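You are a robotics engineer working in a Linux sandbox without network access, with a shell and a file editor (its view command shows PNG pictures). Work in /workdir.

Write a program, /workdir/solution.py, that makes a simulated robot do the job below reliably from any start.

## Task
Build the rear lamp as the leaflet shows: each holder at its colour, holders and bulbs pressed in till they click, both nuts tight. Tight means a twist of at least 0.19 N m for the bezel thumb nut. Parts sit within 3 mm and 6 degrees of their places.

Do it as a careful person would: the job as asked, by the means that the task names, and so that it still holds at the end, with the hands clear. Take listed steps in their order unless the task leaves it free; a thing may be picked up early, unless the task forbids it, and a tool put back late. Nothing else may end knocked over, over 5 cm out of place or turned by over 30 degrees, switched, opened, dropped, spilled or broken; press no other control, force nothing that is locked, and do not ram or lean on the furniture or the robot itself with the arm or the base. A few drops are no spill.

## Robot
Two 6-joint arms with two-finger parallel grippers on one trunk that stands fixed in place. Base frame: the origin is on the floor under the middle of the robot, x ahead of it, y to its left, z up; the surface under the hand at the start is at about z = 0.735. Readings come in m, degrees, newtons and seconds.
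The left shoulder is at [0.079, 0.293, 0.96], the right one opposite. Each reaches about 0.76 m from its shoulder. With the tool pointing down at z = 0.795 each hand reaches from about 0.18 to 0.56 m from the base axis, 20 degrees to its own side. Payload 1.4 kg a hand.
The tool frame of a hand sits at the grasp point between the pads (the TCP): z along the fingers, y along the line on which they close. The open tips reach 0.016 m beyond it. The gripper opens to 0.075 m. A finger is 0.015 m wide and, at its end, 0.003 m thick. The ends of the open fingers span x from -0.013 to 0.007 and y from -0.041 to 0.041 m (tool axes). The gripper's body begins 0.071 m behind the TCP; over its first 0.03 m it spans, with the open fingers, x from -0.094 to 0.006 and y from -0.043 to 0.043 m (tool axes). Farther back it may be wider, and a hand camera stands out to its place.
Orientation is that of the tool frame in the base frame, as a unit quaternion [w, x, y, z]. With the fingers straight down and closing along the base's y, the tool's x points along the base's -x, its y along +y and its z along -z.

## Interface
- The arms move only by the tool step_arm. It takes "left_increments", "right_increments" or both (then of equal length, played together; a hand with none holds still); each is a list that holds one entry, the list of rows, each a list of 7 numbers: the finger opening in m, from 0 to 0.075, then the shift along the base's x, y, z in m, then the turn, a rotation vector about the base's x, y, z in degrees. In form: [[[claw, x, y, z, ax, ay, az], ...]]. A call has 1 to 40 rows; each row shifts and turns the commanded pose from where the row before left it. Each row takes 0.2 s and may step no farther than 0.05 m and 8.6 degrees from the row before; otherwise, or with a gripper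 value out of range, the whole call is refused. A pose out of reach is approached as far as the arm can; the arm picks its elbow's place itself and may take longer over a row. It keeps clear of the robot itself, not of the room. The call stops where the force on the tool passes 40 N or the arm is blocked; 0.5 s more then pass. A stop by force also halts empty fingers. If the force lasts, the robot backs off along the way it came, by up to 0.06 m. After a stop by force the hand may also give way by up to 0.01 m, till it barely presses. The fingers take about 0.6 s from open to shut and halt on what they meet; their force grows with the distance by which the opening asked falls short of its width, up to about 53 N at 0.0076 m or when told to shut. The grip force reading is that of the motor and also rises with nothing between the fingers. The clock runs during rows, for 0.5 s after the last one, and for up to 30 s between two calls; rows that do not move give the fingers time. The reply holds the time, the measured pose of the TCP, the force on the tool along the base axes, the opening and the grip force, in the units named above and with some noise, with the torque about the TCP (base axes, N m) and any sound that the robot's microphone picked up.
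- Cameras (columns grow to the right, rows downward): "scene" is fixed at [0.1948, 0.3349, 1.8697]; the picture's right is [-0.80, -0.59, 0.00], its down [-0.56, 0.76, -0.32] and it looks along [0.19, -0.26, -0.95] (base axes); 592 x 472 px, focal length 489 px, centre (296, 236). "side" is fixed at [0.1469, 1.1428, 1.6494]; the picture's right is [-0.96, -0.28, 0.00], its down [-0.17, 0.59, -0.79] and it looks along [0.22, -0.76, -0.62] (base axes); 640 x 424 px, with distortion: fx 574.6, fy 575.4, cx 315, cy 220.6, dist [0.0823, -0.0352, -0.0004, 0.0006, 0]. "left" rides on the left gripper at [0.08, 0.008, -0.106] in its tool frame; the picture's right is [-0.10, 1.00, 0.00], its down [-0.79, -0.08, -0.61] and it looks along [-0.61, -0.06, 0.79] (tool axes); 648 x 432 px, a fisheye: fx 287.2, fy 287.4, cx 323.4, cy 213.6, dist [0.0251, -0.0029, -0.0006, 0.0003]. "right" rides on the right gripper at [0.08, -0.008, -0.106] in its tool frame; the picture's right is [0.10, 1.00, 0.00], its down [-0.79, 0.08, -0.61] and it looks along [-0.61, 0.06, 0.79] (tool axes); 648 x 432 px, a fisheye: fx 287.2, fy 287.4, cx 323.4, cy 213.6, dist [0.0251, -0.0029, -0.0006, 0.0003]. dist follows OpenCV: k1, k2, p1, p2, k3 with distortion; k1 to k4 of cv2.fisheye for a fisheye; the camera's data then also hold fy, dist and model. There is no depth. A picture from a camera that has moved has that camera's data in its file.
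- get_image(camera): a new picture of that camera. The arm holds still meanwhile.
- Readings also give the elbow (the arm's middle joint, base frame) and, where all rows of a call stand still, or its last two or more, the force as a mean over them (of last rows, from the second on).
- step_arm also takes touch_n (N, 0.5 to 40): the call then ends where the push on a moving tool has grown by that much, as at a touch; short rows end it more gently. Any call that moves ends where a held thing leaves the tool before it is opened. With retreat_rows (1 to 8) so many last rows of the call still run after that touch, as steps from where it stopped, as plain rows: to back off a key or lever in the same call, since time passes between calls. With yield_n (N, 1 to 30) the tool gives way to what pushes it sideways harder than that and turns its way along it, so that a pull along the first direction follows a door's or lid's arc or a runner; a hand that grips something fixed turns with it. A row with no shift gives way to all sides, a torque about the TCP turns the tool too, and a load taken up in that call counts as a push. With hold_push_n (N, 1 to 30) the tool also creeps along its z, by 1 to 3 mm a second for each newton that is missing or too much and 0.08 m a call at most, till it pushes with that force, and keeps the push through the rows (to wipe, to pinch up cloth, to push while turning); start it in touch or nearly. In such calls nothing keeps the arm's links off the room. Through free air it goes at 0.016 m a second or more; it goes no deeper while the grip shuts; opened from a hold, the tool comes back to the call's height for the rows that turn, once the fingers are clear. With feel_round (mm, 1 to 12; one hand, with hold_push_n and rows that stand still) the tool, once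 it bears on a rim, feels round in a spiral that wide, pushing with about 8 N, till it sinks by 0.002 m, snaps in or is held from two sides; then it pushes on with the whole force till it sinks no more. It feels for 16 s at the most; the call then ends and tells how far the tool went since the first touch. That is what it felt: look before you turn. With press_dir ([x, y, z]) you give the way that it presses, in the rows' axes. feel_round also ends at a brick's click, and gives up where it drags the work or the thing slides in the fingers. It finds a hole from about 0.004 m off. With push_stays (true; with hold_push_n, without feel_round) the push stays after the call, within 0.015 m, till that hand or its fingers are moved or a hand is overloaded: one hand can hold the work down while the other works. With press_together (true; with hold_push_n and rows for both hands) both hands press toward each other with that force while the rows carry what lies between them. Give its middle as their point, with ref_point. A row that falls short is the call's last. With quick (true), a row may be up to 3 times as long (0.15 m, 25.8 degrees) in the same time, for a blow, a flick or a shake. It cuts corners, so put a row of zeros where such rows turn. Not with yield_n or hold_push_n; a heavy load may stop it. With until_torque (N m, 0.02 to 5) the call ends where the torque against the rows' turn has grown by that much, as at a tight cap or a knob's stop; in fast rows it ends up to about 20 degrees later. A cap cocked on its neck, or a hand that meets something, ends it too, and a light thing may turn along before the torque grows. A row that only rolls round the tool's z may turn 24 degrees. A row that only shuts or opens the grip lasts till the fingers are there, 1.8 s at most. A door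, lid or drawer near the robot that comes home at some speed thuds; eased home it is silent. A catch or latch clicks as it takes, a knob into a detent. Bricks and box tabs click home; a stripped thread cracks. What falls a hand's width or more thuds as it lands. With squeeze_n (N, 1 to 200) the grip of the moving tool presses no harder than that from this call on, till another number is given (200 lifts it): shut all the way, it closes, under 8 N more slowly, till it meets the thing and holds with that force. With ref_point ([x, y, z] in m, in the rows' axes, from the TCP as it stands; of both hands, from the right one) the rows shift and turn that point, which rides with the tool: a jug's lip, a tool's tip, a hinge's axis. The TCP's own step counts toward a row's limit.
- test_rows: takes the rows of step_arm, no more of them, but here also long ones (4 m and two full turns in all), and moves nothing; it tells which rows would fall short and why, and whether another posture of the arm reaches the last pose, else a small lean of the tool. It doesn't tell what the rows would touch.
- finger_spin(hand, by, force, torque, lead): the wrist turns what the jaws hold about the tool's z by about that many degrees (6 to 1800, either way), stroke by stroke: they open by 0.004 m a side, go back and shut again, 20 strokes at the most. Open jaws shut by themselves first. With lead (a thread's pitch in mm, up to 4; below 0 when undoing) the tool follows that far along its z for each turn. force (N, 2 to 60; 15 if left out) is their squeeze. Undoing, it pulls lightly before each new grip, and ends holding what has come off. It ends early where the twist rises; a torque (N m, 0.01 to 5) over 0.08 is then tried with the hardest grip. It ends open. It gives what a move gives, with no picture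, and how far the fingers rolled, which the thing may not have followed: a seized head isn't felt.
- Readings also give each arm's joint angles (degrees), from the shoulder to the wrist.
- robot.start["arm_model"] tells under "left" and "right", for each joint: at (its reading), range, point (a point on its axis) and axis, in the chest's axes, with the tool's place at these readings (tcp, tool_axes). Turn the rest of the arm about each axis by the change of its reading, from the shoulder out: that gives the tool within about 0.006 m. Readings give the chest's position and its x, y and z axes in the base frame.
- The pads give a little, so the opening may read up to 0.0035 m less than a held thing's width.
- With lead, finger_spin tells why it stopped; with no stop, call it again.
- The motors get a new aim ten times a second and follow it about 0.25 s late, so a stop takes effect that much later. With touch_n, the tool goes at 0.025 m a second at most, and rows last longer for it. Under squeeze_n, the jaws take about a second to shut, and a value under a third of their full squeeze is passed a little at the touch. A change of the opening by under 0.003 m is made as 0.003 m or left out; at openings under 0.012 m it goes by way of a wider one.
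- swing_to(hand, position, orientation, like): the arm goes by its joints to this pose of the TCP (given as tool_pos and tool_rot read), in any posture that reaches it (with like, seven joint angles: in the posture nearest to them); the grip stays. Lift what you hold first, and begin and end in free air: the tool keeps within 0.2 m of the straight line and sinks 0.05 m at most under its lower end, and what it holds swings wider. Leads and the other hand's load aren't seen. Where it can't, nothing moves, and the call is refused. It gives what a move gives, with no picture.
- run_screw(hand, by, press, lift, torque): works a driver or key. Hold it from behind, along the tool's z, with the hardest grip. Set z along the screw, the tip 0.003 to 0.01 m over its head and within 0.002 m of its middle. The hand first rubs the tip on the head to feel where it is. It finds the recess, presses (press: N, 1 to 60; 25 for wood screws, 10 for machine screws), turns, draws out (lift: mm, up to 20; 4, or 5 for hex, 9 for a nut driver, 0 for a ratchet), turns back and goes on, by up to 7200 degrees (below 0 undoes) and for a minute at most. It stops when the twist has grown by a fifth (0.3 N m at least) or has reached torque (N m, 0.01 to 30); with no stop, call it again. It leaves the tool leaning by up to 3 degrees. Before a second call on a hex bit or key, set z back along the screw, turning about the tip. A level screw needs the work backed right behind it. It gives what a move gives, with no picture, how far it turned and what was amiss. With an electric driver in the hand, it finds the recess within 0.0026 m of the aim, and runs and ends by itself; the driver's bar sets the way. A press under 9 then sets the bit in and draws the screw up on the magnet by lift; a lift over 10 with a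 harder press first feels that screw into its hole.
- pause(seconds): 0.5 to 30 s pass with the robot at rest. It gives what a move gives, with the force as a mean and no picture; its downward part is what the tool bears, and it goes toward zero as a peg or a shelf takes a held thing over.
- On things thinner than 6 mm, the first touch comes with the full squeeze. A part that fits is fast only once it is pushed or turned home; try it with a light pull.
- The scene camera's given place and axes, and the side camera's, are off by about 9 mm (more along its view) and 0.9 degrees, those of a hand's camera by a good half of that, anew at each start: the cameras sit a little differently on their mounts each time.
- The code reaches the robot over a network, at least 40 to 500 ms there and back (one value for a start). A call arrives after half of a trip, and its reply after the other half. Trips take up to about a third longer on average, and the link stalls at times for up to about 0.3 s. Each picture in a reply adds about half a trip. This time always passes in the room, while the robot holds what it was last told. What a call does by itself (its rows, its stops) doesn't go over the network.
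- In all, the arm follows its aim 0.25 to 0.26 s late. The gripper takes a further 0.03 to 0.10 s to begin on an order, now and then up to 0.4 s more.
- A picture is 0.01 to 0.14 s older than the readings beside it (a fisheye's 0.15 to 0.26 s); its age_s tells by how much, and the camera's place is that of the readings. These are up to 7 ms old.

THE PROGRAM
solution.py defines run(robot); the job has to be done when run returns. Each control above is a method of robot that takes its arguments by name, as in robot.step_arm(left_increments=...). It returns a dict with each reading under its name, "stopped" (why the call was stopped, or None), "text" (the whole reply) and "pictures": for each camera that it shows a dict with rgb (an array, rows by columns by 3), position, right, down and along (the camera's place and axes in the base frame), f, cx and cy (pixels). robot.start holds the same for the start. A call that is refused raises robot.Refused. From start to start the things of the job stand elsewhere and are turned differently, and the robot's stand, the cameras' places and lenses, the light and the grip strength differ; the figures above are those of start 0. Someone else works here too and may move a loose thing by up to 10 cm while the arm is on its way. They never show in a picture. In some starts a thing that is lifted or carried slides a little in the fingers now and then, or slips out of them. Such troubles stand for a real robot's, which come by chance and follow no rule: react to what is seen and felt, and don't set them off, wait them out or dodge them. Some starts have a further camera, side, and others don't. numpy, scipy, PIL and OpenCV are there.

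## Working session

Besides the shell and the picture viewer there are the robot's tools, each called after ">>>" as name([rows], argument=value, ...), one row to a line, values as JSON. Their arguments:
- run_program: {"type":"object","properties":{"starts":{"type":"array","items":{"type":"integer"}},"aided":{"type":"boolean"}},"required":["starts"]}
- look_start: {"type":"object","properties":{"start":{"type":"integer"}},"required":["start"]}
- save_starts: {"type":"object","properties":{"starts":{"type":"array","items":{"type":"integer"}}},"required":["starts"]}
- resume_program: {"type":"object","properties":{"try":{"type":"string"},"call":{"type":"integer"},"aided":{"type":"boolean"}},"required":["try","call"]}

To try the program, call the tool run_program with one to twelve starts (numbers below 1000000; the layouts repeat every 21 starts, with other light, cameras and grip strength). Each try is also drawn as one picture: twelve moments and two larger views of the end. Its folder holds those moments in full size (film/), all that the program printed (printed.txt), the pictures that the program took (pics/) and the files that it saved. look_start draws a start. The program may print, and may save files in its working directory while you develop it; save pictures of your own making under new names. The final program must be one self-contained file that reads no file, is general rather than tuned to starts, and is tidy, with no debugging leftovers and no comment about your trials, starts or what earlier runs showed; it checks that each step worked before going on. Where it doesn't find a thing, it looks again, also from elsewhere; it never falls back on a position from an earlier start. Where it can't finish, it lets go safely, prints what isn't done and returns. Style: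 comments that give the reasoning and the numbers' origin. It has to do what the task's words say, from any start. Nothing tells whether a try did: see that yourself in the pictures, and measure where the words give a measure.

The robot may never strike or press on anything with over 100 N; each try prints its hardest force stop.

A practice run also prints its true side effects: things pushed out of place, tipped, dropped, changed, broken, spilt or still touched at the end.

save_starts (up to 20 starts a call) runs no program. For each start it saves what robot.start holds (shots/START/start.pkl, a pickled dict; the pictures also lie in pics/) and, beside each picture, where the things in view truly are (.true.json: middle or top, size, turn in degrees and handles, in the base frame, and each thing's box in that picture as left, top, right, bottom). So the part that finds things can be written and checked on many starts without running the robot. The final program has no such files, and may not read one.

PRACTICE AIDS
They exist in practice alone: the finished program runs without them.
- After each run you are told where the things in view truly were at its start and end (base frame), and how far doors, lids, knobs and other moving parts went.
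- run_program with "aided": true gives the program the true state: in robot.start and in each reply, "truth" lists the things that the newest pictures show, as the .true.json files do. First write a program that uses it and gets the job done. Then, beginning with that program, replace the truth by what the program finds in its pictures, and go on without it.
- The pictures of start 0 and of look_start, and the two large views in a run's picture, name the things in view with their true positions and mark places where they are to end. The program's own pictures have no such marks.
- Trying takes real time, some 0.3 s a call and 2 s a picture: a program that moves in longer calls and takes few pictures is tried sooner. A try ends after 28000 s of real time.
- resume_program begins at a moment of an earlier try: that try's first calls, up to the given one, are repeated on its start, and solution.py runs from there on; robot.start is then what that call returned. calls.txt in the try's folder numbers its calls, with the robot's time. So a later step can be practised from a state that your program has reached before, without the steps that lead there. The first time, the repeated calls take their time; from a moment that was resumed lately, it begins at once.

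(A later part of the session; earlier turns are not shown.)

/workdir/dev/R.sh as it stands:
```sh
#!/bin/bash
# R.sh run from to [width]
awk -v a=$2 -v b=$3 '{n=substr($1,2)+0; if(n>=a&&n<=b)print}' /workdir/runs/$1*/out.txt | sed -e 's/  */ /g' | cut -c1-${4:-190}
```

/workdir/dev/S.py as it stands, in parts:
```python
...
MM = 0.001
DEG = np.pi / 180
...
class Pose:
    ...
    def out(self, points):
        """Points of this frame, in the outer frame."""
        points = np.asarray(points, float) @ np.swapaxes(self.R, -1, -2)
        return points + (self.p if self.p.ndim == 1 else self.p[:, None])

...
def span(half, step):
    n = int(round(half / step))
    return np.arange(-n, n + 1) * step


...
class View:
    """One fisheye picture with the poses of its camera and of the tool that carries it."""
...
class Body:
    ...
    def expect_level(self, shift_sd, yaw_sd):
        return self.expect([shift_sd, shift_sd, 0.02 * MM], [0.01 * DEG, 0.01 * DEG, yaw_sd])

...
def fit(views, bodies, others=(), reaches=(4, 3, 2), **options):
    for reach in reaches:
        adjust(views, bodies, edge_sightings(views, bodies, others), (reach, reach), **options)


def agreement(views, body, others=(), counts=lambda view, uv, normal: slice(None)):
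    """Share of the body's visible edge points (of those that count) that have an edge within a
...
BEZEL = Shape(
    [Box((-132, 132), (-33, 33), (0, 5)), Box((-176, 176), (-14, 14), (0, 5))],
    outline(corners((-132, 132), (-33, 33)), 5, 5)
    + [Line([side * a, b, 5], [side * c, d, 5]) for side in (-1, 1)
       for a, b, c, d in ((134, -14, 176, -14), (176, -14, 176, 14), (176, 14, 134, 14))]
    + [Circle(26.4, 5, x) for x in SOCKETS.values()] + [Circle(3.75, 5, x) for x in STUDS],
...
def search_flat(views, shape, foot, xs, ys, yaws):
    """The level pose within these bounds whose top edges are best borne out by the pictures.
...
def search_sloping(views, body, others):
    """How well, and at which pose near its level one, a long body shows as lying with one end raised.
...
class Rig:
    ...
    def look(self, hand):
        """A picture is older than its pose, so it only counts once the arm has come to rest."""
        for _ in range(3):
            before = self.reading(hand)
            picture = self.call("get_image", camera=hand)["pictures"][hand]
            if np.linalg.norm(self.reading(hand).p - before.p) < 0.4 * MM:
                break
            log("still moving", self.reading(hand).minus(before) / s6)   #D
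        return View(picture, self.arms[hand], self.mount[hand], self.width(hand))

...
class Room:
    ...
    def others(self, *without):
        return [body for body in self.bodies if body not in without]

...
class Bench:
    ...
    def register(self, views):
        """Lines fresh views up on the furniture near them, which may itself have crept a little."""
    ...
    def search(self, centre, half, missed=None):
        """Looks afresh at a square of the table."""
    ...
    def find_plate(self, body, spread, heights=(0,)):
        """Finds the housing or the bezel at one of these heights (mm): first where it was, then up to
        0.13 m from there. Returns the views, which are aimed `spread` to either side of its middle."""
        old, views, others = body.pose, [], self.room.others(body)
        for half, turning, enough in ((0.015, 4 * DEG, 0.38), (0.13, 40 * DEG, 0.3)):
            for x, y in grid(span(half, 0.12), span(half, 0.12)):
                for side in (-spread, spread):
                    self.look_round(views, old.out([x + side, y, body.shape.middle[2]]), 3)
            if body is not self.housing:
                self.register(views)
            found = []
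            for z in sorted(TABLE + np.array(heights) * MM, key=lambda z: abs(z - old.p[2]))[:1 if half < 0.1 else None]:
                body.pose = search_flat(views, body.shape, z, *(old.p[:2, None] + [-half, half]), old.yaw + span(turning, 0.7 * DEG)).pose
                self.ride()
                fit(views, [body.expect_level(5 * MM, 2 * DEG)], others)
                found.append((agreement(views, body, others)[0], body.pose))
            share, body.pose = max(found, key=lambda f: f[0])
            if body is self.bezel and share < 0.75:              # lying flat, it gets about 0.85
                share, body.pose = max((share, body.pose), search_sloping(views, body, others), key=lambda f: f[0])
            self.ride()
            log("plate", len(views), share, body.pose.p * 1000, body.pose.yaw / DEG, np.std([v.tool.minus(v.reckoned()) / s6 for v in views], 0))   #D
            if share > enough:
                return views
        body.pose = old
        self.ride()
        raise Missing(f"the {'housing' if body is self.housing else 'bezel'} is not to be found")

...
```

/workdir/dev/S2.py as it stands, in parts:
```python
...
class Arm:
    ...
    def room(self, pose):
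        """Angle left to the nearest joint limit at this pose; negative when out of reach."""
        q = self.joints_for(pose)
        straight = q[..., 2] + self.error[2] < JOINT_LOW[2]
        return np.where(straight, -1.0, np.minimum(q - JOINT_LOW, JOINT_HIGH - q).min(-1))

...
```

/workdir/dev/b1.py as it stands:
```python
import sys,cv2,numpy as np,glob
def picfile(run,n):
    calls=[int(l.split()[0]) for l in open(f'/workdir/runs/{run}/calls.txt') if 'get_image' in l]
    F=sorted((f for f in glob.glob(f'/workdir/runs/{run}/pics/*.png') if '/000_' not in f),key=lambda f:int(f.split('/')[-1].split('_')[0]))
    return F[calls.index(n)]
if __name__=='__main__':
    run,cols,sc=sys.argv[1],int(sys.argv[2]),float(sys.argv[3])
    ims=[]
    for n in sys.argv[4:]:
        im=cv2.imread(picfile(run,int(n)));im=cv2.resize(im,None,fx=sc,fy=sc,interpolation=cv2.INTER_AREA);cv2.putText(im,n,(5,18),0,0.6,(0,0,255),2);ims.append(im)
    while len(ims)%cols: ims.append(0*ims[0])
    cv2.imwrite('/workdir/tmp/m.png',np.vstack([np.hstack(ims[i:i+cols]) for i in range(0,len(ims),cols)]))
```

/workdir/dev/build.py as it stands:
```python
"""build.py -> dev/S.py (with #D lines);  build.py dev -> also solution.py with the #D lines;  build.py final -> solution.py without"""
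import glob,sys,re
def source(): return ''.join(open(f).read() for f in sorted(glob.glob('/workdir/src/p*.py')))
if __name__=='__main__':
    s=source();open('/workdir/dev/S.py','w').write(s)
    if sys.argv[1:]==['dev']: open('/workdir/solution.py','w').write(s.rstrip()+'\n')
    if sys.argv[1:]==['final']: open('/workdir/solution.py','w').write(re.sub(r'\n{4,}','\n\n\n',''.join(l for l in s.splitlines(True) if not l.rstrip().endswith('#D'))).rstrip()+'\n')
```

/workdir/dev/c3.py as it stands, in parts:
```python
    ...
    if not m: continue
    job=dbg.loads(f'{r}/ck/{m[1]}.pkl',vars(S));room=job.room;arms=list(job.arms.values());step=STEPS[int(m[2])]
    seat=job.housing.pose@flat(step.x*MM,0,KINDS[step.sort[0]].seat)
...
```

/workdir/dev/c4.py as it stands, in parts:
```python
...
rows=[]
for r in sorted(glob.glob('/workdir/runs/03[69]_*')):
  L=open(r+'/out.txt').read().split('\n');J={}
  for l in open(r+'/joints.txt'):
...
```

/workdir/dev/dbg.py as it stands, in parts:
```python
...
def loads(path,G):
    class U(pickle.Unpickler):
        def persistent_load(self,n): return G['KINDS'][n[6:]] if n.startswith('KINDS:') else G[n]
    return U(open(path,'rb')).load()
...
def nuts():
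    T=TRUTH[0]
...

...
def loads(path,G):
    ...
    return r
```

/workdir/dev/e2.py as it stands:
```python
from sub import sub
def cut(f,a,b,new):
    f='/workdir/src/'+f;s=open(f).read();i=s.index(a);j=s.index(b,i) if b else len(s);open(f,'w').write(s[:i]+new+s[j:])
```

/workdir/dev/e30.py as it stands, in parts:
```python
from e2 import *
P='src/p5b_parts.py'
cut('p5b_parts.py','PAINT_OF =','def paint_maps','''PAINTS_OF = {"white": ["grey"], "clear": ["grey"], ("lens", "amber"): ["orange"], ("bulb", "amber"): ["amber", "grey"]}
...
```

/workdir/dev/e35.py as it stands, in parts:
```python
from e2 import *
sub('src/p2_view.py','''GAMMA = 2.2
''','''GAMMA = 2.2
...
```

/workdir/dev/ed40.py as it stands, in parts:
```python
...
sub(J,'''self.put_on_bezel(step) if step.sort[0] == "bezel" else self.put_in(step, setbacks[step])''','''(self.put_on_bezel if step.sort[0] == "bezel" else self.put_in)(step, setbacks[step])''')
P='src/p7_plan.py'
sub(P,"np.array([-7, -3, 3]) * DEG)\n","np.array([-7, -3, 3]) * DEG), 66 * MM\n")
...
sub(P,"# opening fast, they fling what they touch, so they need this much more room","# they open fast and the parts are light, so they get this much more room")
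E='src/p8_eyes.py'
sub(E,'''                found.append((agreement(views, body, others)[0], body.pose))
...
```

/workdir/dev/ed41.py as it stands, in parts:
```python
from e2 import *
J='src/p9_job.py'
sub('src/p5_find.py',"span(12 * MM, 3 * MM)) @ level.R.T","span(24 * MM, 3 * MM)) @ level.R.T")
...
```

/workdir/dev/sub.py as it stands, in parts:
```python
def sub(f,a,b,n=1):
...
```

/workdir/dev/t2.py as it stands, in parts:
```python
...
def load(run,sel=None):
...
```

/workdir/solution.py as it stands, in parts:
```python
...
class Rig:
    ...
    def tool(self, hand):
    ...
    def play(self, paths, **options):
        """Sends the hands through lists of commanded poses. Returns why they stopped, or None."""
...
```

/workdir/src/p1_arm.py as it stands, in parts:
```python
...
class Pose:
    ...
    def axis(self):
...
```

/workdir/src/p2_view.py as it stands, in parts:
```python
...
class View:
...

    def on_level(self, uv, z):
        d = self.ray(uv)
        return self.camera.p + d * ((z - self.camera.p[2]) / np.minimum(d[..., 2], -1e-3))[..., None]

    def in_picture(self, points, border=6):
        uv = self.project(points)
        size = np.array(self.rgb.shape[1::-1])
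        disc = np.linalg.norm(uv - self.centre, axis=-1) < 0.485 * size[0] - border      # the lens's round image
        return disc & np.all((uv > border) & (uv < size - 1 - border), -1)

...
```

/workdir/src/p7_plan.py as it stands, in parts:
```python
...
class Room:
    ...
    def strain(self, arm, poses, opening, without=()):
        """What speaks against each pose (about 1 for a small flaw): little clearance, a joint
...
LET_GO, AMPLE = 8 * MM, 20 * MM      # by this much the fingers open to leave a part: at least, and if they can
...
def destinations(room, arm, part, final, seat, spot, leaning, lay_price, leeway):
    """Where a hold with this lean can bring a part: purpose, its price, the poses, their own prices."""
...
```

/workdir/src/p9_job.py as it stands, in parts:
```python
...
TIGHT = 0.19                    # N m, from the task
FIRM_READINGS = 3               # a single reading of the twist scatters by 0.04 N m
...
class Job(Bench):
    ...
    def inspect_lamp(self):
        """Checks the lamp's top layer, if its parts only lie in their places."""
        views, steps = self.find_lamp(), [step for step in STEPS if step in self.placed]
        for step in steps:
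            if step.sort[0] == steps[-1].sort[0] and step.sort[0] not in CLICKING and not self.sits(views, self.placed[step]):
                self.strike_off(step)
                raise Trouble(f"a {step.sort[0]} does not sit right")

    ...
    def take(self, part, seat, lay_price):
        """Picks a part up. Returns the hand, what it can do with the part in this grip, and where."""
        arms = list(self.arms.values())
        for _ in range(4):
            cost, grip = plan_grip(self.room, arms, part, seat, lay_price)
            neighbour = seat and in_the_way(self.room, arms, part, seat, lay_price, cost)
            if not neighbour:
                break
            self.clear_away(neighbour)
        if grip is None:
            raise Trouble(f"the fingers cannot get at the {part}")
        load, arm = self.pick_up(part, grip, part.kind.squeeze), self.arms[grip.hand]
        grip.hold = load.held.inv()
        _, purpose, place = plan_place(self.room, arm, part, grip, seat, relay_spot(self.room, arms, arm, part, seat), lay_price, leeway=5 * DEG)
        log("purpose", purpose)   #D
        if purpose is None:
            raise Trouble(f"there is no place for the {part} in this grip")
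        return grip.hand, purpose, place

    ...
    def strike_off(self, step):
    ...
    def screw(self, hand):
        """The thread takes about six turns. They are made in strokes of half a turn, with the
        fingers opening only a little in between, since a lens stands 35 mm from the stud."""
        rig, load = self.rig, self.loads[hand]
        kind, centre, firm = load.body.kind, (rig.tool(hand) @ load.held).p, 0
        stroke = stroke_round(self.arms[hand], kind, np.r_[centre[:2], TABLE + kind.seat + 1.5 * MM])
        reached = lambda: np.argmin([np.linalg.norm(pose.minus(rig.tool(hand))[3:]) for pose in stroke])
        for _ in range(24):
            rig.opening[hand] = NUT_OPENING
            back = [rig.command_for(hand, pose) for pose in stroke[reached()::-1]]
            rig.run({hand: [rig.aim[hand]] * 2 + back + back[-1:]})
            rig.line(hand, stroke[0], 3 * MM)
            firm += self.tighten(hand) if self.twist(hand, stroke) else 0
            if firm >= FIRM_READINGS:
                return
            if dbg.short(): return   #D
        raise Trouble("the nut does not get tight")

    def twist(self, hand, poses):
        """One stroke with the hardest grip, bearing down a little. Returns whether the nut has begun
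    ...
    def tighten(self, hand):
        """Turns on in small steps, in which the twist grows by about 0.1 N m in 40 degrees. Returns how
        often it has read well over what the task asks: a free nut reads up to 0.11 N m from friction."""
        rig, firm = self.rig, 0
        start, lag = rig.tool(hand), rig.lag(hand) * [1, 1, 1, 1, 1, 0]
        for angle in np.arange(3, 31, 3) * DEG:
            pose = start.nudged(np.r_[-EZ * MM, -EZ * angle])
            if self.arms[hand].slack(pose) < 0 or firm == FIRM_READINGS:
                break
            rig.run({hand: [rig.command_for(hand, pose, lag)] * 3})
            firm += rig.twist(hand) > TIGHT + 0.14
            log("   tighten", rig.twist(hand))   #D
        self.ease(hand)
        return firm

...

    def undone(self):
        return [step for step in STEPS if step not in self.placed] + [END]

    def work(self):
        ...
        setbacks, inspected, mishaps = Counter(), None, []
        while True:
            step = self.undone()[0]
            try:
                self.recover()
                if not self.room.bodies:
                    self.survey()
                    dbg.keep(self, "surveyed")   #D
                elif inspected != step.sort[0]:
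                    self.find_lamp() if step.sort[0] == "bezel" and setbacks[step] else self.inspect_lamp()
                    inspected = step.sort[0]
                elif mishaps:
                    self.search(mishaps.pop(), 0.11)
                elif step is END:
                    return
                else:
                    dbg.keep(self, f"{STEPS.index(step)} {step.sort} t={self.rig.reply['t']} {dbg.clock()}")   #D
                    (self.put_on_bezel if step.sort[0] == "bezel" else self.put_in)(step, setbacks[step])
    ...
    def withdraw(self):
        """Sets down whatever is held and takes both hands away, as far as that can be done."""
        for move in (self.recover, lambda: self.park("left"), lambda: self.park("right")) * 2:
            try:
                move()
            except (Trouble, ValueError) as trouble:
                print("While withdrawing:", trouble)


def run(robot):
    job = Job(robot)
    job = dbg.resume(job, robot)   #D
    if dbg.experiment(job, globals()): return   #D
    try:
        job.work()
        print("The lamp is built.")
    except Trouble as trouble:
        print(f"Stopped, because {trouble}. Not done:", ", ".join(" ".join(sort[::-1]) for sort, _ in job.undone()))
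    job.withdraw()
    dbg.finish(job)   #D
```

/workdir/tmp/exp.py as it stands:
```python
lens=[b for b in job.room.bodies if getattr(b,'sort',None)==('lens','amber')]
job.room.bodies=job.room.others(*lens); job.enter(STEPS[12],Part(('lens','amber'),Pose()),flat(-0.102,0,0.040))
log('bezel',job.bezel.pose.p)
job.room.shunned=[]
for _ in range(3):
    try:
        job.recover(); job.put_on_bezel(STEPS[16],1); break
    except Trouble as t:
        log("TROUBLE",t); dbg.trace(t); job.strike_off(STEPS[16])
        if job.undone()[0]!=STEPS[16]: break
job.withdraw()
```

```bash
cd /workdir/dev; python3 - <<'E'
from e2 import *
sub('src/p8_eyes.py',"[:1 if half < 0.1 else None]","[:2 if half < 0.1 else None]")
E
cd ..; python3 dev/build.py dev; cd dev; cat > c7.py <<'E'
import S,dbg,sys,json,time,glob,re
from S import *
from b1 import picfile
S.log=lambda *a:None
sh=lambda P:(P.p.round(4)*1000,round(P.yaw/DEG,2),(np.arcsin(P.R[2,:2])/DEG).round(2))
for r in sorted(glob.glob('/workdir/runs/03[69]_*'))[int(sys.argv[1])::2]:
    run=r.split('/')[-1];T=open(r+'/out.txt').read();m=re.search(r"\[(\d+)\] checkpoint bezel staged",T)
    if not m: continue
    P=re.findall(r"\[(\d+)\] plate (.*)",T[m.end():])[:2]
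    job=dbg.loads(f'{r}/ck/{m[1]}.pkl',vars(S))
    calls=[int(l.split()[0]) for l in open(f'{r}/calls.txt') if 'get_image' in l]
    def view(n,op=.075):
        f=picfile(run,n);p=json.load(open(f[:-4]+'.json'));p['rgb']=cv2.imread(f)[...,::-1].copy();h='left' if 'left' in f else 'right'
        return View(p,job.arms[h],job.rig.mount[h],op)
    V=[view(n) for n in calls if int(m[1])<n<=int(P[0][0])];job.register(V);b=job.bezel;O=job.room.others(b);old=b.pose
    print(run,re.sub(' +',' ',P[1][1])[:50])
    for z in (.735,.744):
        b.pose=search_flat(V,BEZEL,z,*(old.p[:2,None]+[-.015,.015]),old.yaw+span(4*DEG,.7*DEG)).pose
        fit(V,[b.expect_level(5*MM,2*DEG)],O);print('   ',len(V),round(agreement(V,b,O)[0],2),sh(b.pose))
    s,p=search_sloping(V,b,O);print('    slope',round(s,2),sh(p),flush=True)
E
(python3 c7.py 0 > ../tmp/a.txt 2>&1 &  python3 c7.py 1 > ../tmp/b.txt 2>&1; wait); cat ../tmp/a.txt ../tmp/b.txt | sed -e 's/np.float64//g; s/array//g; s/  */ /g'
```

```text
036_start230 21 0.88 [319.89 361.35 735. ] -58.63 [0.38 0.36 0.
 5 0.87 (([320.2, 361.4, 735. ]), (-58.63), ([-0., 0.]))
 5 0.26 (([316.7, 363.4, 744. ]), (-59.38), ([ 0., -0.]))
 slope 0.0 (([320.2, 361.5, 734.9]), (-58.63), ([-0.1 , 0.25]))
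036_start244 20 0.88 [339.33 321.84 735. ] -56.08 [0.25 0.29 0.
 6 0.87 (([339.3, 321.6, 735. ]), (-56.16), ([-0., 0.]))
 6 0.24 (([335.8, 324.3, 744. ]), (-56.36), ([ 0., -0.]))
 slope 0.0 (([339.4, 321.8, 734.4]), (-56.16), ([-0.06, 0.39]))
036_start246 20 0.92 [ 340.83 -441.96 735. ] -90.20 [0.56 0.68 
 6 0.9 (([ 340.7, -442.1, 735. ]), (-90.27), ([0., 0.]))
 6 0.27 (([ 338.7, -441.5, 744. ]), (-90.3), ([ 0., -0.]))
 slope 0.0 (([ 340.8, -442.1, 734.9]), (-90.28), ([0. , 0.15]))
036_start248 20 0.88 [321.07 360.91 735. ] -58.25 [0.22 0.33 0.
 5 0.86 (([321.1, 361.3, 735. ]), (-58.23), ([-0., 0.]))
 5 0.22 (([317.5, 361.7, 744. ]), (-58.82), ([-0., -0.]))
 slope 0.0 (([321.2, 361.5, 734.2]), (-58.23), ([-0.07, 0.23]))
039_start232 20 0.90 [344.89 282.26 735. ] -48.11 [0.39 0.28 0.
 6 0.89 (([345.1, 282.3, 735. ]), (-48.18), ([0., 0.]))
 6 0.25 (([340.3, 283.7, 744. ]), (-47.91), ([-0., -0.]))
 slope 0.0 (([345.2, 282.4, 734.2]), (-48.18), ([0.01, 0.38]))
039_start234 20 0.88 [340.54 319.75 735. ] -54.38 [0.29 0.42 0.
 6 0.87 (([340.7, 319.7, 735. ]), (-54.46), ([-0., 0.]))
 6 0.25 (([335.2, 322.9, 744. ]), (-54.78), ([-0., -0.]))
 slope 0.0 (([340.8, 319.9, 734.4]), (-54.46), ([-0.05, 0.4 ]))
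039_start236 21 0.87 [340.76 398.95 735. ] -90.26 [0.68 0.69 0.
 6 0.84 (([340.8, 399.4, 735. ]), (-90.25), ([-0., 0.]))
 6 0.24 (([339. , 395.6, 744. ]), (-90.17), ([ 0., -0.]))
 slope 0.0 (([340.8, 399.4, 734.6]), (-90.25), ([-0.01, 0.03]))
036_start231 23 0.92 [ 339.34 -440.76 735. ] -83.29 [0.52 0.53 
 6 0.91 (([ 339.1, -441. , 735. ]), (-83.4), ([0., 0.]))
 6 0.29 (([ 335.5, -437. , 744. ]), (-83.46), ([ 0., -0.]))
 slope 0.0 (([ 339.2, -441. , 734.4]), (-83.4), ([0.04, 0.13]))
036_start245 23 0.87 [339.81 399.49 735. ] -88.15 [0.49 0.29 0.
 6 0.87 (([339.8, 399.5, 735. ]), (-88.19), ([-0., 0.]))
 6 0.24 (([337.7, 395.2, 744. ]), (-87.97), ([ 0., -0.]))
 slope 0.0 (([339.9, 399.6, 734.3]), (-88.19), ([-0.06, 0.17]))
036_start247 22 0.90 [ 338.13 -439.82 735. ] -104.38 [0.47 0.44
 6 0.89 (([ 338.1, -440. , 735. ]), (-104.44), ([0., 0.]))
 6 0.24 (([ 335.2, -442.3, 744. ]), (-104.32), ([ 0., -0.]))
 slope 0.0 (([ 338.2, -440. , 734.5]), (-104.44), ([0. , 0.24]))
036_start250 23 0.92 [ 342.12 -441.73 735. ] -84.20 [0.3 0.5 0.
 5 0.92 (([ 342.3, -441.4, 735. ]), (-84.17), ([ 0., -0.]))
 5 0.29 (([ 338.5, -436. , 744. ]), (-84.28), ([ 0., -0.]))
 slope 0.0 (([ 342.2, -441.5, 734.6]), (-84.17), ([ 0.03, -0.14]))
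039_start235 18 0.87 [340.24 280.02 735. ] -48.16 [0.38 0.54 0.
 6 0.88 (([340.6, 280. , 735. ]), (-48.27), ([-0., 0.]))
 6 0.25 (([336. , 281.9, 744. ]), (-47.92), ([-0., -0.]))
 slope 0.0 (([340.6, 280.1, 734.4]), (-48.26), ([-0.06, 0.2 ]))
039_start237 20 0.89 [321.08 359.62 735. ] -58.20 [0.34 0.36 0.
 5 0.88 (([321.3, 359.5, 735. ]), (-58.21), ([-0., 0.]))
 5 0.27 (([317.5, 362. , 744. ]), (-59.1), ([ 0., -0.]))
 slope 0.0 (([321.4, 359.6, 734.2]), (-58.22), ([-0.04, 0.26]))
039_start239 20 0.88 [ 340.32 -439.59 735. ] -90.07 [0.63 0.59 
 6 0.9 (([ 340.2, -439.7, 735. ]), (-90.07), ([0., 0.]))
 6 0.24 (([ 335.9, -442.5, 744. ]), (-90.18), ([-0., -0.]))
 slope 0.0 (([ 340.2, -439.7, 734.9]), (-90.07), ([0.01, 0.03]))
```

>>> resume_program(try="039_start237", call=1362)

```text
start 237: the program ran to its end; ended at 2405 s after 64 calls; force stops 0; side effects: none; picture: runs/040_start237/film.png
truly, at the start (base frame, m): rear lamp housing middle [0.497, 0.084, 0.771], turned -91.0 degrees; reflector cup middle [0.496, 0.544, 0.757], turned 180.0 degrees; amber lens middle [0.584, 0.468, 0.763], turned 180.0 degrees; reflector cup middle [0.496, 0.468, 0.757], turned 180.0 degrees; red lens middle [0.718, 0.422, 0.754], turned -110.0 degrees; reflector cup middle [0.496, 0.392, 0.757], turned 180.0 degrees; red lens middle [0.584, 0.544, 0.763], turned -180.0 degrees; reflector cup middle [0.496, 0.316, 0.757], turned 180.0 degrees; clear lens middle [0.574, 0.331, 0.763], turned -13.0 degrees; lamp bezel middle [0.61, 0.075, 0.761], turned -88.0 degrees; orange bulb holder middle [0.483, -0.186, 0.76], turned 0.0 degrees; amber flasher bulb middle [0.535, -0.262, 0.768], turned 0.0 degrees; red bulb holder middle [0.483, -0.338, 0.76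], turned 0.0 degrees; clear signal bulb middle [0.567, -0.401, 0.754], turned 34.0 degrees; blue bulb holder middle [0.436, -0.44, 0.746], turned 180.0 degrees; clear signal bulb middle [0.535, -0.338, 0.768], turned 0.0 degrees
truly, at the end (base frame, m): rear lamp housing middle [0.31, 0.004, 0.771], turned -90.0 degrees; reflector cup middle [0.309, -0.098, 0.768], turned -25.0 degrees; amber lens middle [0.306, 0.099, 0.795], turned -162.0 degrees; reflector cup middle [0.309, -0.031, 0.768], turned -179.0 degrees; red lens middle [0.309, 0.037, 0.794], turned 171.0 degrees; reflector cup middle [0.309, 0.037, 0.768], turned -70.0 degrees; red lens middle [0.309, -0.031, 0.794], turned -6.0 degrees; reflector cup middle [0.309, 0.106, 0.768], turned 3.0 degrees; clear lens middle [0.309, -0.099, 0.794], turned -40.0 degrees; lamp bezel middle [0.289, -0.397, 0.737], turned -101.0 degrees; orange bulb holder middle [0.31, 0.106, 0.76], turned -10.0 degrees; amber flasher bulb middle [0.31, 0.106, 0.784], turned 65.0 degrees; red bulb holder middle [0.31, 0.038, 0.76], turned 34.0 degrees; clear signal bulb middle [0.309, -0.098, 0.784], turned 164.0 degrees; blue bulb holder middle [0.309, -0.03, 0.76], turned -73.0 degrees; clear signal bulb middle [0.309, -0.03, 0.784], turned -57.0 degrees
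```

```bash
cd /workdir; dev/R.sh 040_start237 0 3000 200 | grep -v "head pan"
```

```text
[1362] bezel [0.3 0. 0.78]
[1376] plate 6 0.78 [299.96 -0.65 801.27] -91.12 [0.88 0.8 0.69 0.12 0.05 0.15]
[1376] across 0.05 True
[1376] web 0.23 [ 0.28 -0.4 0.73] -101.12
[1378] lowered 42 [ 2. 1.58 1.89 0.05 -0.05 0.14] lag [-1.24 -0.62 -3.46 -0.75 0.19 0.09]
[1379] sight q [54.25 33.11 87.47 52.38 4.67 38.03] 0.83 203 drift [ 0.04 0.03 0.63 0.13 -0.05 0.01] moved in tool [ 0.02 -0.14 0.54 0.04 0.04 0.18]
[1380] lowered 22 [-0.72 -1. -0.56 -0.23 0.28 0.21] lag [-0.54 0.32 -2.78 -0.54 -0.07 -0.13]
[1381] sight q [54.31 34.36 91.01 47.96 4.65 37.86] 0.86 156 drift [-0.06 -0.07 0.4 0.09 0.01 0. ] moved in tool [-0.57 -0.03 -0.18 -0.04 -0.02 0.11]
[1386] hover 0 [0.52 0.12 0.14]
[1388] lowered 0 [-1.74 -0.95 -3.14 -0.11 0.16 -0.1 ] lag [ 0.18 0.56 -0.4 -0.17 0.11 -0.12]
[1390] shut 65.80 of 66.00 58.90 [-0.97 -1.43 -3.18 -0.26 0.17 -0.18]
[1392] SLID? 0.78 0.78 [-0.22 0.21 -0.29 -0.5 -0.2 -0.45]
[1392] in hand 0.78 [-0.22 0.21 -0.29 -0.5 -0.2 -0.45] 
[1394] SLID? 0.78 0.77 [ 0.03 -0.35 2.15 0.04 0.1 0.3 ]
[1394] in hand 0.78 [-0.23 -0.08 1.59 -0.47 0.13 -0.23] 
[1397] lowered -1 [-1.12 -0.7 0.45 -0.02 0.05 0.01] lag [ 0.98 -0.92 -0.74 -0.52 0.16 0.1 ]
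[1399] checkpoint bezel staged
[1411] plate 6 0.89 [ 276.41 -399.6 735. ] -101.18 [0.87 0.69 0.66 0.14 0.07 0.14]
[1411] across 0.16 False
[1425] plate 6 0.79 [299.31 0.33 735. ] -90.79 [0.89 0.61 0.49 0.07 0.1 0.04]
[1425] SEAT ('lens', 'amber') -102 6 [ 0.26 -0.73 -6.18 -0.81 0.04 -0.02] 0.18
[1425] TROUBLE a lens does not sit right
[1425] at inspect_lamp:2423 < put_on_bezel:2669 < <module>:7
```

```bash
cd /workdir; rm -f tmp/resume tmp/exp.py tmp/short; cd dev; python3 - <<'E'
from e2 import *
J='src/p9_job.py'
sub(J,'''        kind, centre, firm = load.body.kind, (rig.tool(hand) @ load.held).p, 0
''','''        kind, centre, firm = load.body.kind, (rig.tool(hand) @ load.held).p, []
''')
sub(J,'''            firm += self.tighten(hand) if self.twist(hand, stroke) else 0
            if firm >= FIRM_READINGS:
                return
''','''            firm += self.tighten(hand) if self.twist(hand, stroke) else []
            if len(firm) >= FIRM_READINGS:
                return self.report(f"a nut is tight at {np.mean(firm):.2f} N m")
''')
sub(J,'''Returns how
        often it has read well over what the task asks: a free nut reads up to 0.11 N m from friction."""
        rig, firm = self.rig, 0
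''','''Returns the
        readings that are well over what the task asks: a free nut reads up to 0.11 N m from friction."""
        rig, firm = self.rig, []
''')
sub(J,"or firm == FIRM_READINGS:","or len(firm) == FIRM_READINGS:")
sub(J,"            firm += rig.twist(hand) > TIGHT + 0.14\n","            if rig.twist(hand) > TIGHT + 0.14:\n                firm.append(rig.twist(hand))\n")
sub(J,'''    def undone(self):
''','''    def report(self, news):
        print(f"{self.rig.reply['t']:.0f} s: {news}")

    def undone(self):
''')
sub(J,'''                self.strike_off(step)
                setbacks[step] +=''','''                self.report(f"{' '.join(step.sort[::-1])}: {trouble}")
                self.strike_off(step)
                setbacks[step] +=''')
sub(J,'''        print("The lamp is built.")''','''        job.report(f"the lamp is built; {job.rig.clicks} clicks were heard")''')
sub(J,'''        print(f"Stopped, because {trouble}. Not done:", ", ".join(''','''        job.report(f"stopped, because {trouble}. Not done: " + ", ".join(''')
sub(J,'''print("While withdrawing:", trouble)''','''self.report(f"while withdrawing: {trouble}")''')
sub(J,'''                elif inspected != step.sort[0]:
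''','''                elif inspected != step.sort[0]:        # a fallen bezel may hide the lenses: it is fetched first
''')
E
cd ..; python3 dev/build.py final; wc solution.py; python3 -m pyflakes solution.py 2>&1 | head; grep -nE "dbg|log\(|snap\(|#D|s6|open\(|import |trial|earlier|layout|[Ss]tart [0-9]|runs?\b.*show" solution.py | head -40; sed -n 1,60p solution.py; awk 'length>150' solution.py | wc -l
```

```text
  2722  19085 147409 solution.py
python3.13: No module named pyflakes
1:import re
2:from collections import Counter, namedtuple
3:from contextlib import suppress
4:from functools import cache, lru_cache
6:import cv2
7:import numpy as np
8:from scipy import ndimage
9:from scipy.spatial.transform import Rotation
282:    log = np.log(rgb + 0.02)
384:        tints, light = self.tints(), np.log(brightest(smooth(self.rgb)) + 0.02)
import re
from collections import Counter, namedtuple
from contextlib import suppress
from functools import cache, lru_cache

import cv2
import numpy as np
from scipy import ndimage
from scipy.spatial.transform import Rotation

MM = 0.001
DEG = np.pi / 180
EX, EY, EZ = np.eye(3)
TABLE = 0.735                       # height of the work top (task sheet)
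HANDS = ("left", "right")
SIDE = {"left": 1.0, "right": -1.0}


class Trouble(Exception):
    """A step did not work; the caller looks again and retries, or gives up."""


class NoWay(Trouble):
    """No clear way was found for a move, so nothing has moved."""


class Missing(Trouble):
    """A thing was not found anywhere on the table."""


# ----------------------------------------------------------------------------------------------
# Geometry
# ----------------------------------------------------------------------------------------------

def unit(v):
    v = np.asarray(v, float)
    return v / (np.linalg.norm(v, axis=-1, keepdims=True) + 1e-12)


def turn(axis, angle):
    """Rotation matrices about the x (0), y (1) or z (2) axis, for an array of angles."""
    angle = np.asarray(angle, float)
    R = np.zeros(angle.shape + (3, 3))
    i, j = (axis + 1) % 3, (axis + 2) % 3
    R[..., axis, axis] = 1
    R[..., i, i] = R[..., j, j] = np.cos(angle)
    R[..., j, i] = np.sin(angle)
    R[..., i, j] = -np.sin(angle)
    return R


def expm(v):
    return Rotation.from_rotvec(v).as_matrix()


def logm(R):
    return Rotation.from_matrix(R).as_rotvec()


def swing(a, b):
3
```

```bash
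cd /workdir; cat dev/build.py; head -5 src/p1_arm.py; sed -n 60,250p solution.py | grep -nE '#|"""' | cut -c1-170; awk 'length>150 {print NR": "$0}' solution.py
```

```text
"""build.py -> dev/S.py (with #D lines);  build.py dev -> also solution.py with the #D lines;  build.py final -> solution.py without"""
import glob,sys,re
def source(): return ''.join(open(f).read() for f in sorted(glob.glob('/workdir/src/p*.py')))
if __name__=='__main__':
    s=source();open('/workdir/dev/S.py','w').write(s)
    if sys.argv[1:]==['dev']: open('/workdir/solution.py','w').write(s.rstrip()+'\n')
    if sys.argv[1:]==['final']: open('/workdir/solution.py','w').write(re.sub(r'\n{4,}','\n\n\n',''.join(l for l in s.splitlines(True) if not l.rstrip().endswith('#D'))).rstrip()+'\n')
import re
from collections import Counter, namedtuple
from contextlib import suppress
from functools import cache, lru_cache

2:    """The shortest rotation that takes direction a to direction b."""
18:    """A rigid frame, or an array of them: origin p and axes as the columns of R."""
34:        """Points of this frame, in the outer frame."""
45:        """Shifted by step[:3] and turned about its origin by step[3:], in outer axes."""
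65:    """Every combination of the given values, one to a row."""
74:# ----------------------------------------------------------------------------------------------
75:# Arm: link lengths and ranges are those of robot.start["arm_model"], turned back to a square
76:# posture. Both arms use the same signs here: yaw, three pitches, side swing, roll.
77:# ----------------------------------------------------------------------------------------------
81:JOINT_LOW = np.array([-148, -88, 24, -85, -85, -118]) * DEG    # a straighter elbow no longer follows its command
87:    """Tool axes with a level closing line. The camera faces `heading`; a positive tilt swings
88:    the fingers that way and the camera down."""
93:    """Kinematics of one arm, and the map between what its motors read and where it truly is."""
95:    # Unknowns of the calibration: six joint zeros, shift and tilt of the shoulder, and the sag
96:    # of joints 2 to 5 (rad per N m of gravity torque).
100:    PLAY = np.array([0, 0, 0, 0.12, 0.12, 0]) * DEG     # gear play, taken up by the hand's weight
106:        self.table_tint = np.zeros(2)           # the table's colour to this arm's camera
109:        """Tool pose, and a point and the direction of each joint axis."""
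130:        """Joint angles for a tool pose. The last two axes cross in the arm's upright plane,
131:        which gives the first joint; the rest is a plane two-link problem."""
145:        """Rough gravity torques (N m); only their shape matters, the calibration scales them."""
164:        """Where the tool is when the motors read q."""
169:        """The motor readings at which the tool truly is at this pose."""
174:        """Angle left to the nearest joint limit at this pose; negative when out of reach. The elbow's
175:        last 12 degrees add only 4 mm of reach, so they count as 4."""
189:# ----------------------------------------------------------------------------------------------
190:# Hand-camera pictures
191:# ----------------------------------------------------------------------------------------------
1340:     places = votes.peaks(sort, bodies, 2 * count + 2 + int(4 * np.ptp(ys))) + [hint.middle for hint in hints if not unclaimed(hint.middle[None], bodies)[0]]
1866:     for purpose, price, places, extra in destinations(room, arm, part, grip.final, seat, spot, np.arctan2(hold.axis[0], -hold.axis[2]), lay_price, leeway):
1896:         yield "lay", lay_price + 20 * leeway + (askew / (9 * DEG)) ** 2, places, np.minimum(room.strain(arm, after, kind.width + LET_GO, [part]), 6) - 0.8
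```

```bash
cd /workdir/dev; python3 - <<'E'
from e2 import *
sub('src/p1_arm.py',"import re\n",'''"""Builds the rear lamp in the leaflet's order: holders, cups, bulbs, lenses, bezel, thumb nuts.

The hands are several degrees from where they are read, and the fits have under a millimetre of
play. So the hand cameras are first calibrated on the fingers and the arms on the furniture, and
every thing is found by fitting the edges of its model to close pictures. Each part is looked at
before it is taken, in the hand, and over its seat; it counts as done once it has clicked, is seen
to sit, or reads tight. A step that fails is looked at afresh and tried again.
"""
import re
''')
sub('src/p5b_parts.py',"int(4 * np.ptp(ys))) + [hint.middle for hint in hints if","int(4 * np.ptp(ys)))\n    places += [hint.middle for hint in hints if")
sub('src/p7_plan.py',"    for purpose, price, places, extra in destinations(room, arm, part, grip.final, seat, spot, np.arctan2(hold.axis[0], -hold.axis[2]), lay_price, leeway):","    leaning = np.arctan2(hold.axis[0], -hold.axis[2])\n    for purpose, price, places, extra in destinations(room, arm, part, grip.final, seat, spot, leaning, lay_price, leeway):")
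sub('src/p7_plan.py','''        yield "lay", lay_price + 20 * leeway + (askew / (9 * DEG)) ** 2, places, np.minimum(room.strain(arm, after, kind.width + LET_GO, [part]), 6) - 0.8''','''        extra = np.minimum(room.strain(arm, after, kind.width + LET_GO, [part]), 6) - 0.8
        yield "lay", lay_price + 20 * leeway + (askew / (9 * DEG)) ** 2, places, extra''')
E
cd ..; grep -n "def peaks" -A16 src/p5b_parts.py | grep -n "return"; python3 dev/build.py final; python3 - <<'E'
import ast,builtins,symtable
s=open('/workdir/solution.py').read()
G={};exec(compile(s,'solution.py','exec'),G)
def walk(t):
    for y in t.get_symbols():
        if y.is_global() and y.is_referenced() and y.get_name() not in G and not hasattr(builtins,y.get_name()): print('undefined',y.get_name(),t.get_name())
    for c in t.get_children(): walk(c)
walk(symtable.symtable(s,'s','exec'))
import re
for n in ast.walk(ast.parse(s)):
    if isinstance(n,(ast.FunctionDef,ast.ClassDef)) and not n.name.startswith('__') and len(re.findall(r'\b'+n.name+r'\b',s))<2: print('unused',n.name)
for k in G:
    if k.isupper() and len(re.findall(r'\b'+k+r'\b',s))<2: print('unused',k)
print('ok')
E
ls tmp/short tmp/exp.py tmp/resume 2>&1; df -h /workdir | tail -1; cp -r src tmp/src_bak_041
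```

```text
11:87-        return list(places[unclaimed(places, bodies)][:count])
15:91-    return (points[..., 0] > xs[0]) & (points[..., 0] < xs[1]) & (points[..., 1] > ys[0]) & (points[..., 1] < ys[1])
undefined x top
undefined r top
undefined top top
undefined a top
undefined b top
undefined line top
undefined low top
undefined y top
undefined side top
undefined c top
undefined d top
undefined kind top
undefined colour top
undefined hand top
undefined n top
unused on_level
ok
ls: cannot access 'tmp/short': No such file or directory
ls: cannot access 'tmp/exp.py': No such file or directory
ls: cannot access 'tmp/resume': No such file or directory
/dev/vda        252G   17G   65G  21% /
```

```bash
cd /workdir/dev; python3 - <<'E'
from e2 import *
cut('p2_view.py',"    def on_level","    def in_picture","")
E
cd ..; python3 dev/build.py final; grep -n "\.ray(" solution.py | head -3; python3 -c "import solution"; rm -rf __pycache__; md5sum solution.py; cp -r src/* tmp/src_bak_041/
```

```text
381:            far = self.camera.p + 0.3 * self.ray(grid(np.arange(0, rows, 2) + 0.5, np.arange(0, cols, 2) + 0.5)[:, ::-1])
1089:    rays = view.ray(grid(np.arange(0, rows, 2) + 0.5, np.arange(0, cols, 2) + 0.5)[:, ::-1])
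c639fe3c2f9e5df02156ae1f45fe2089  solution.py
```

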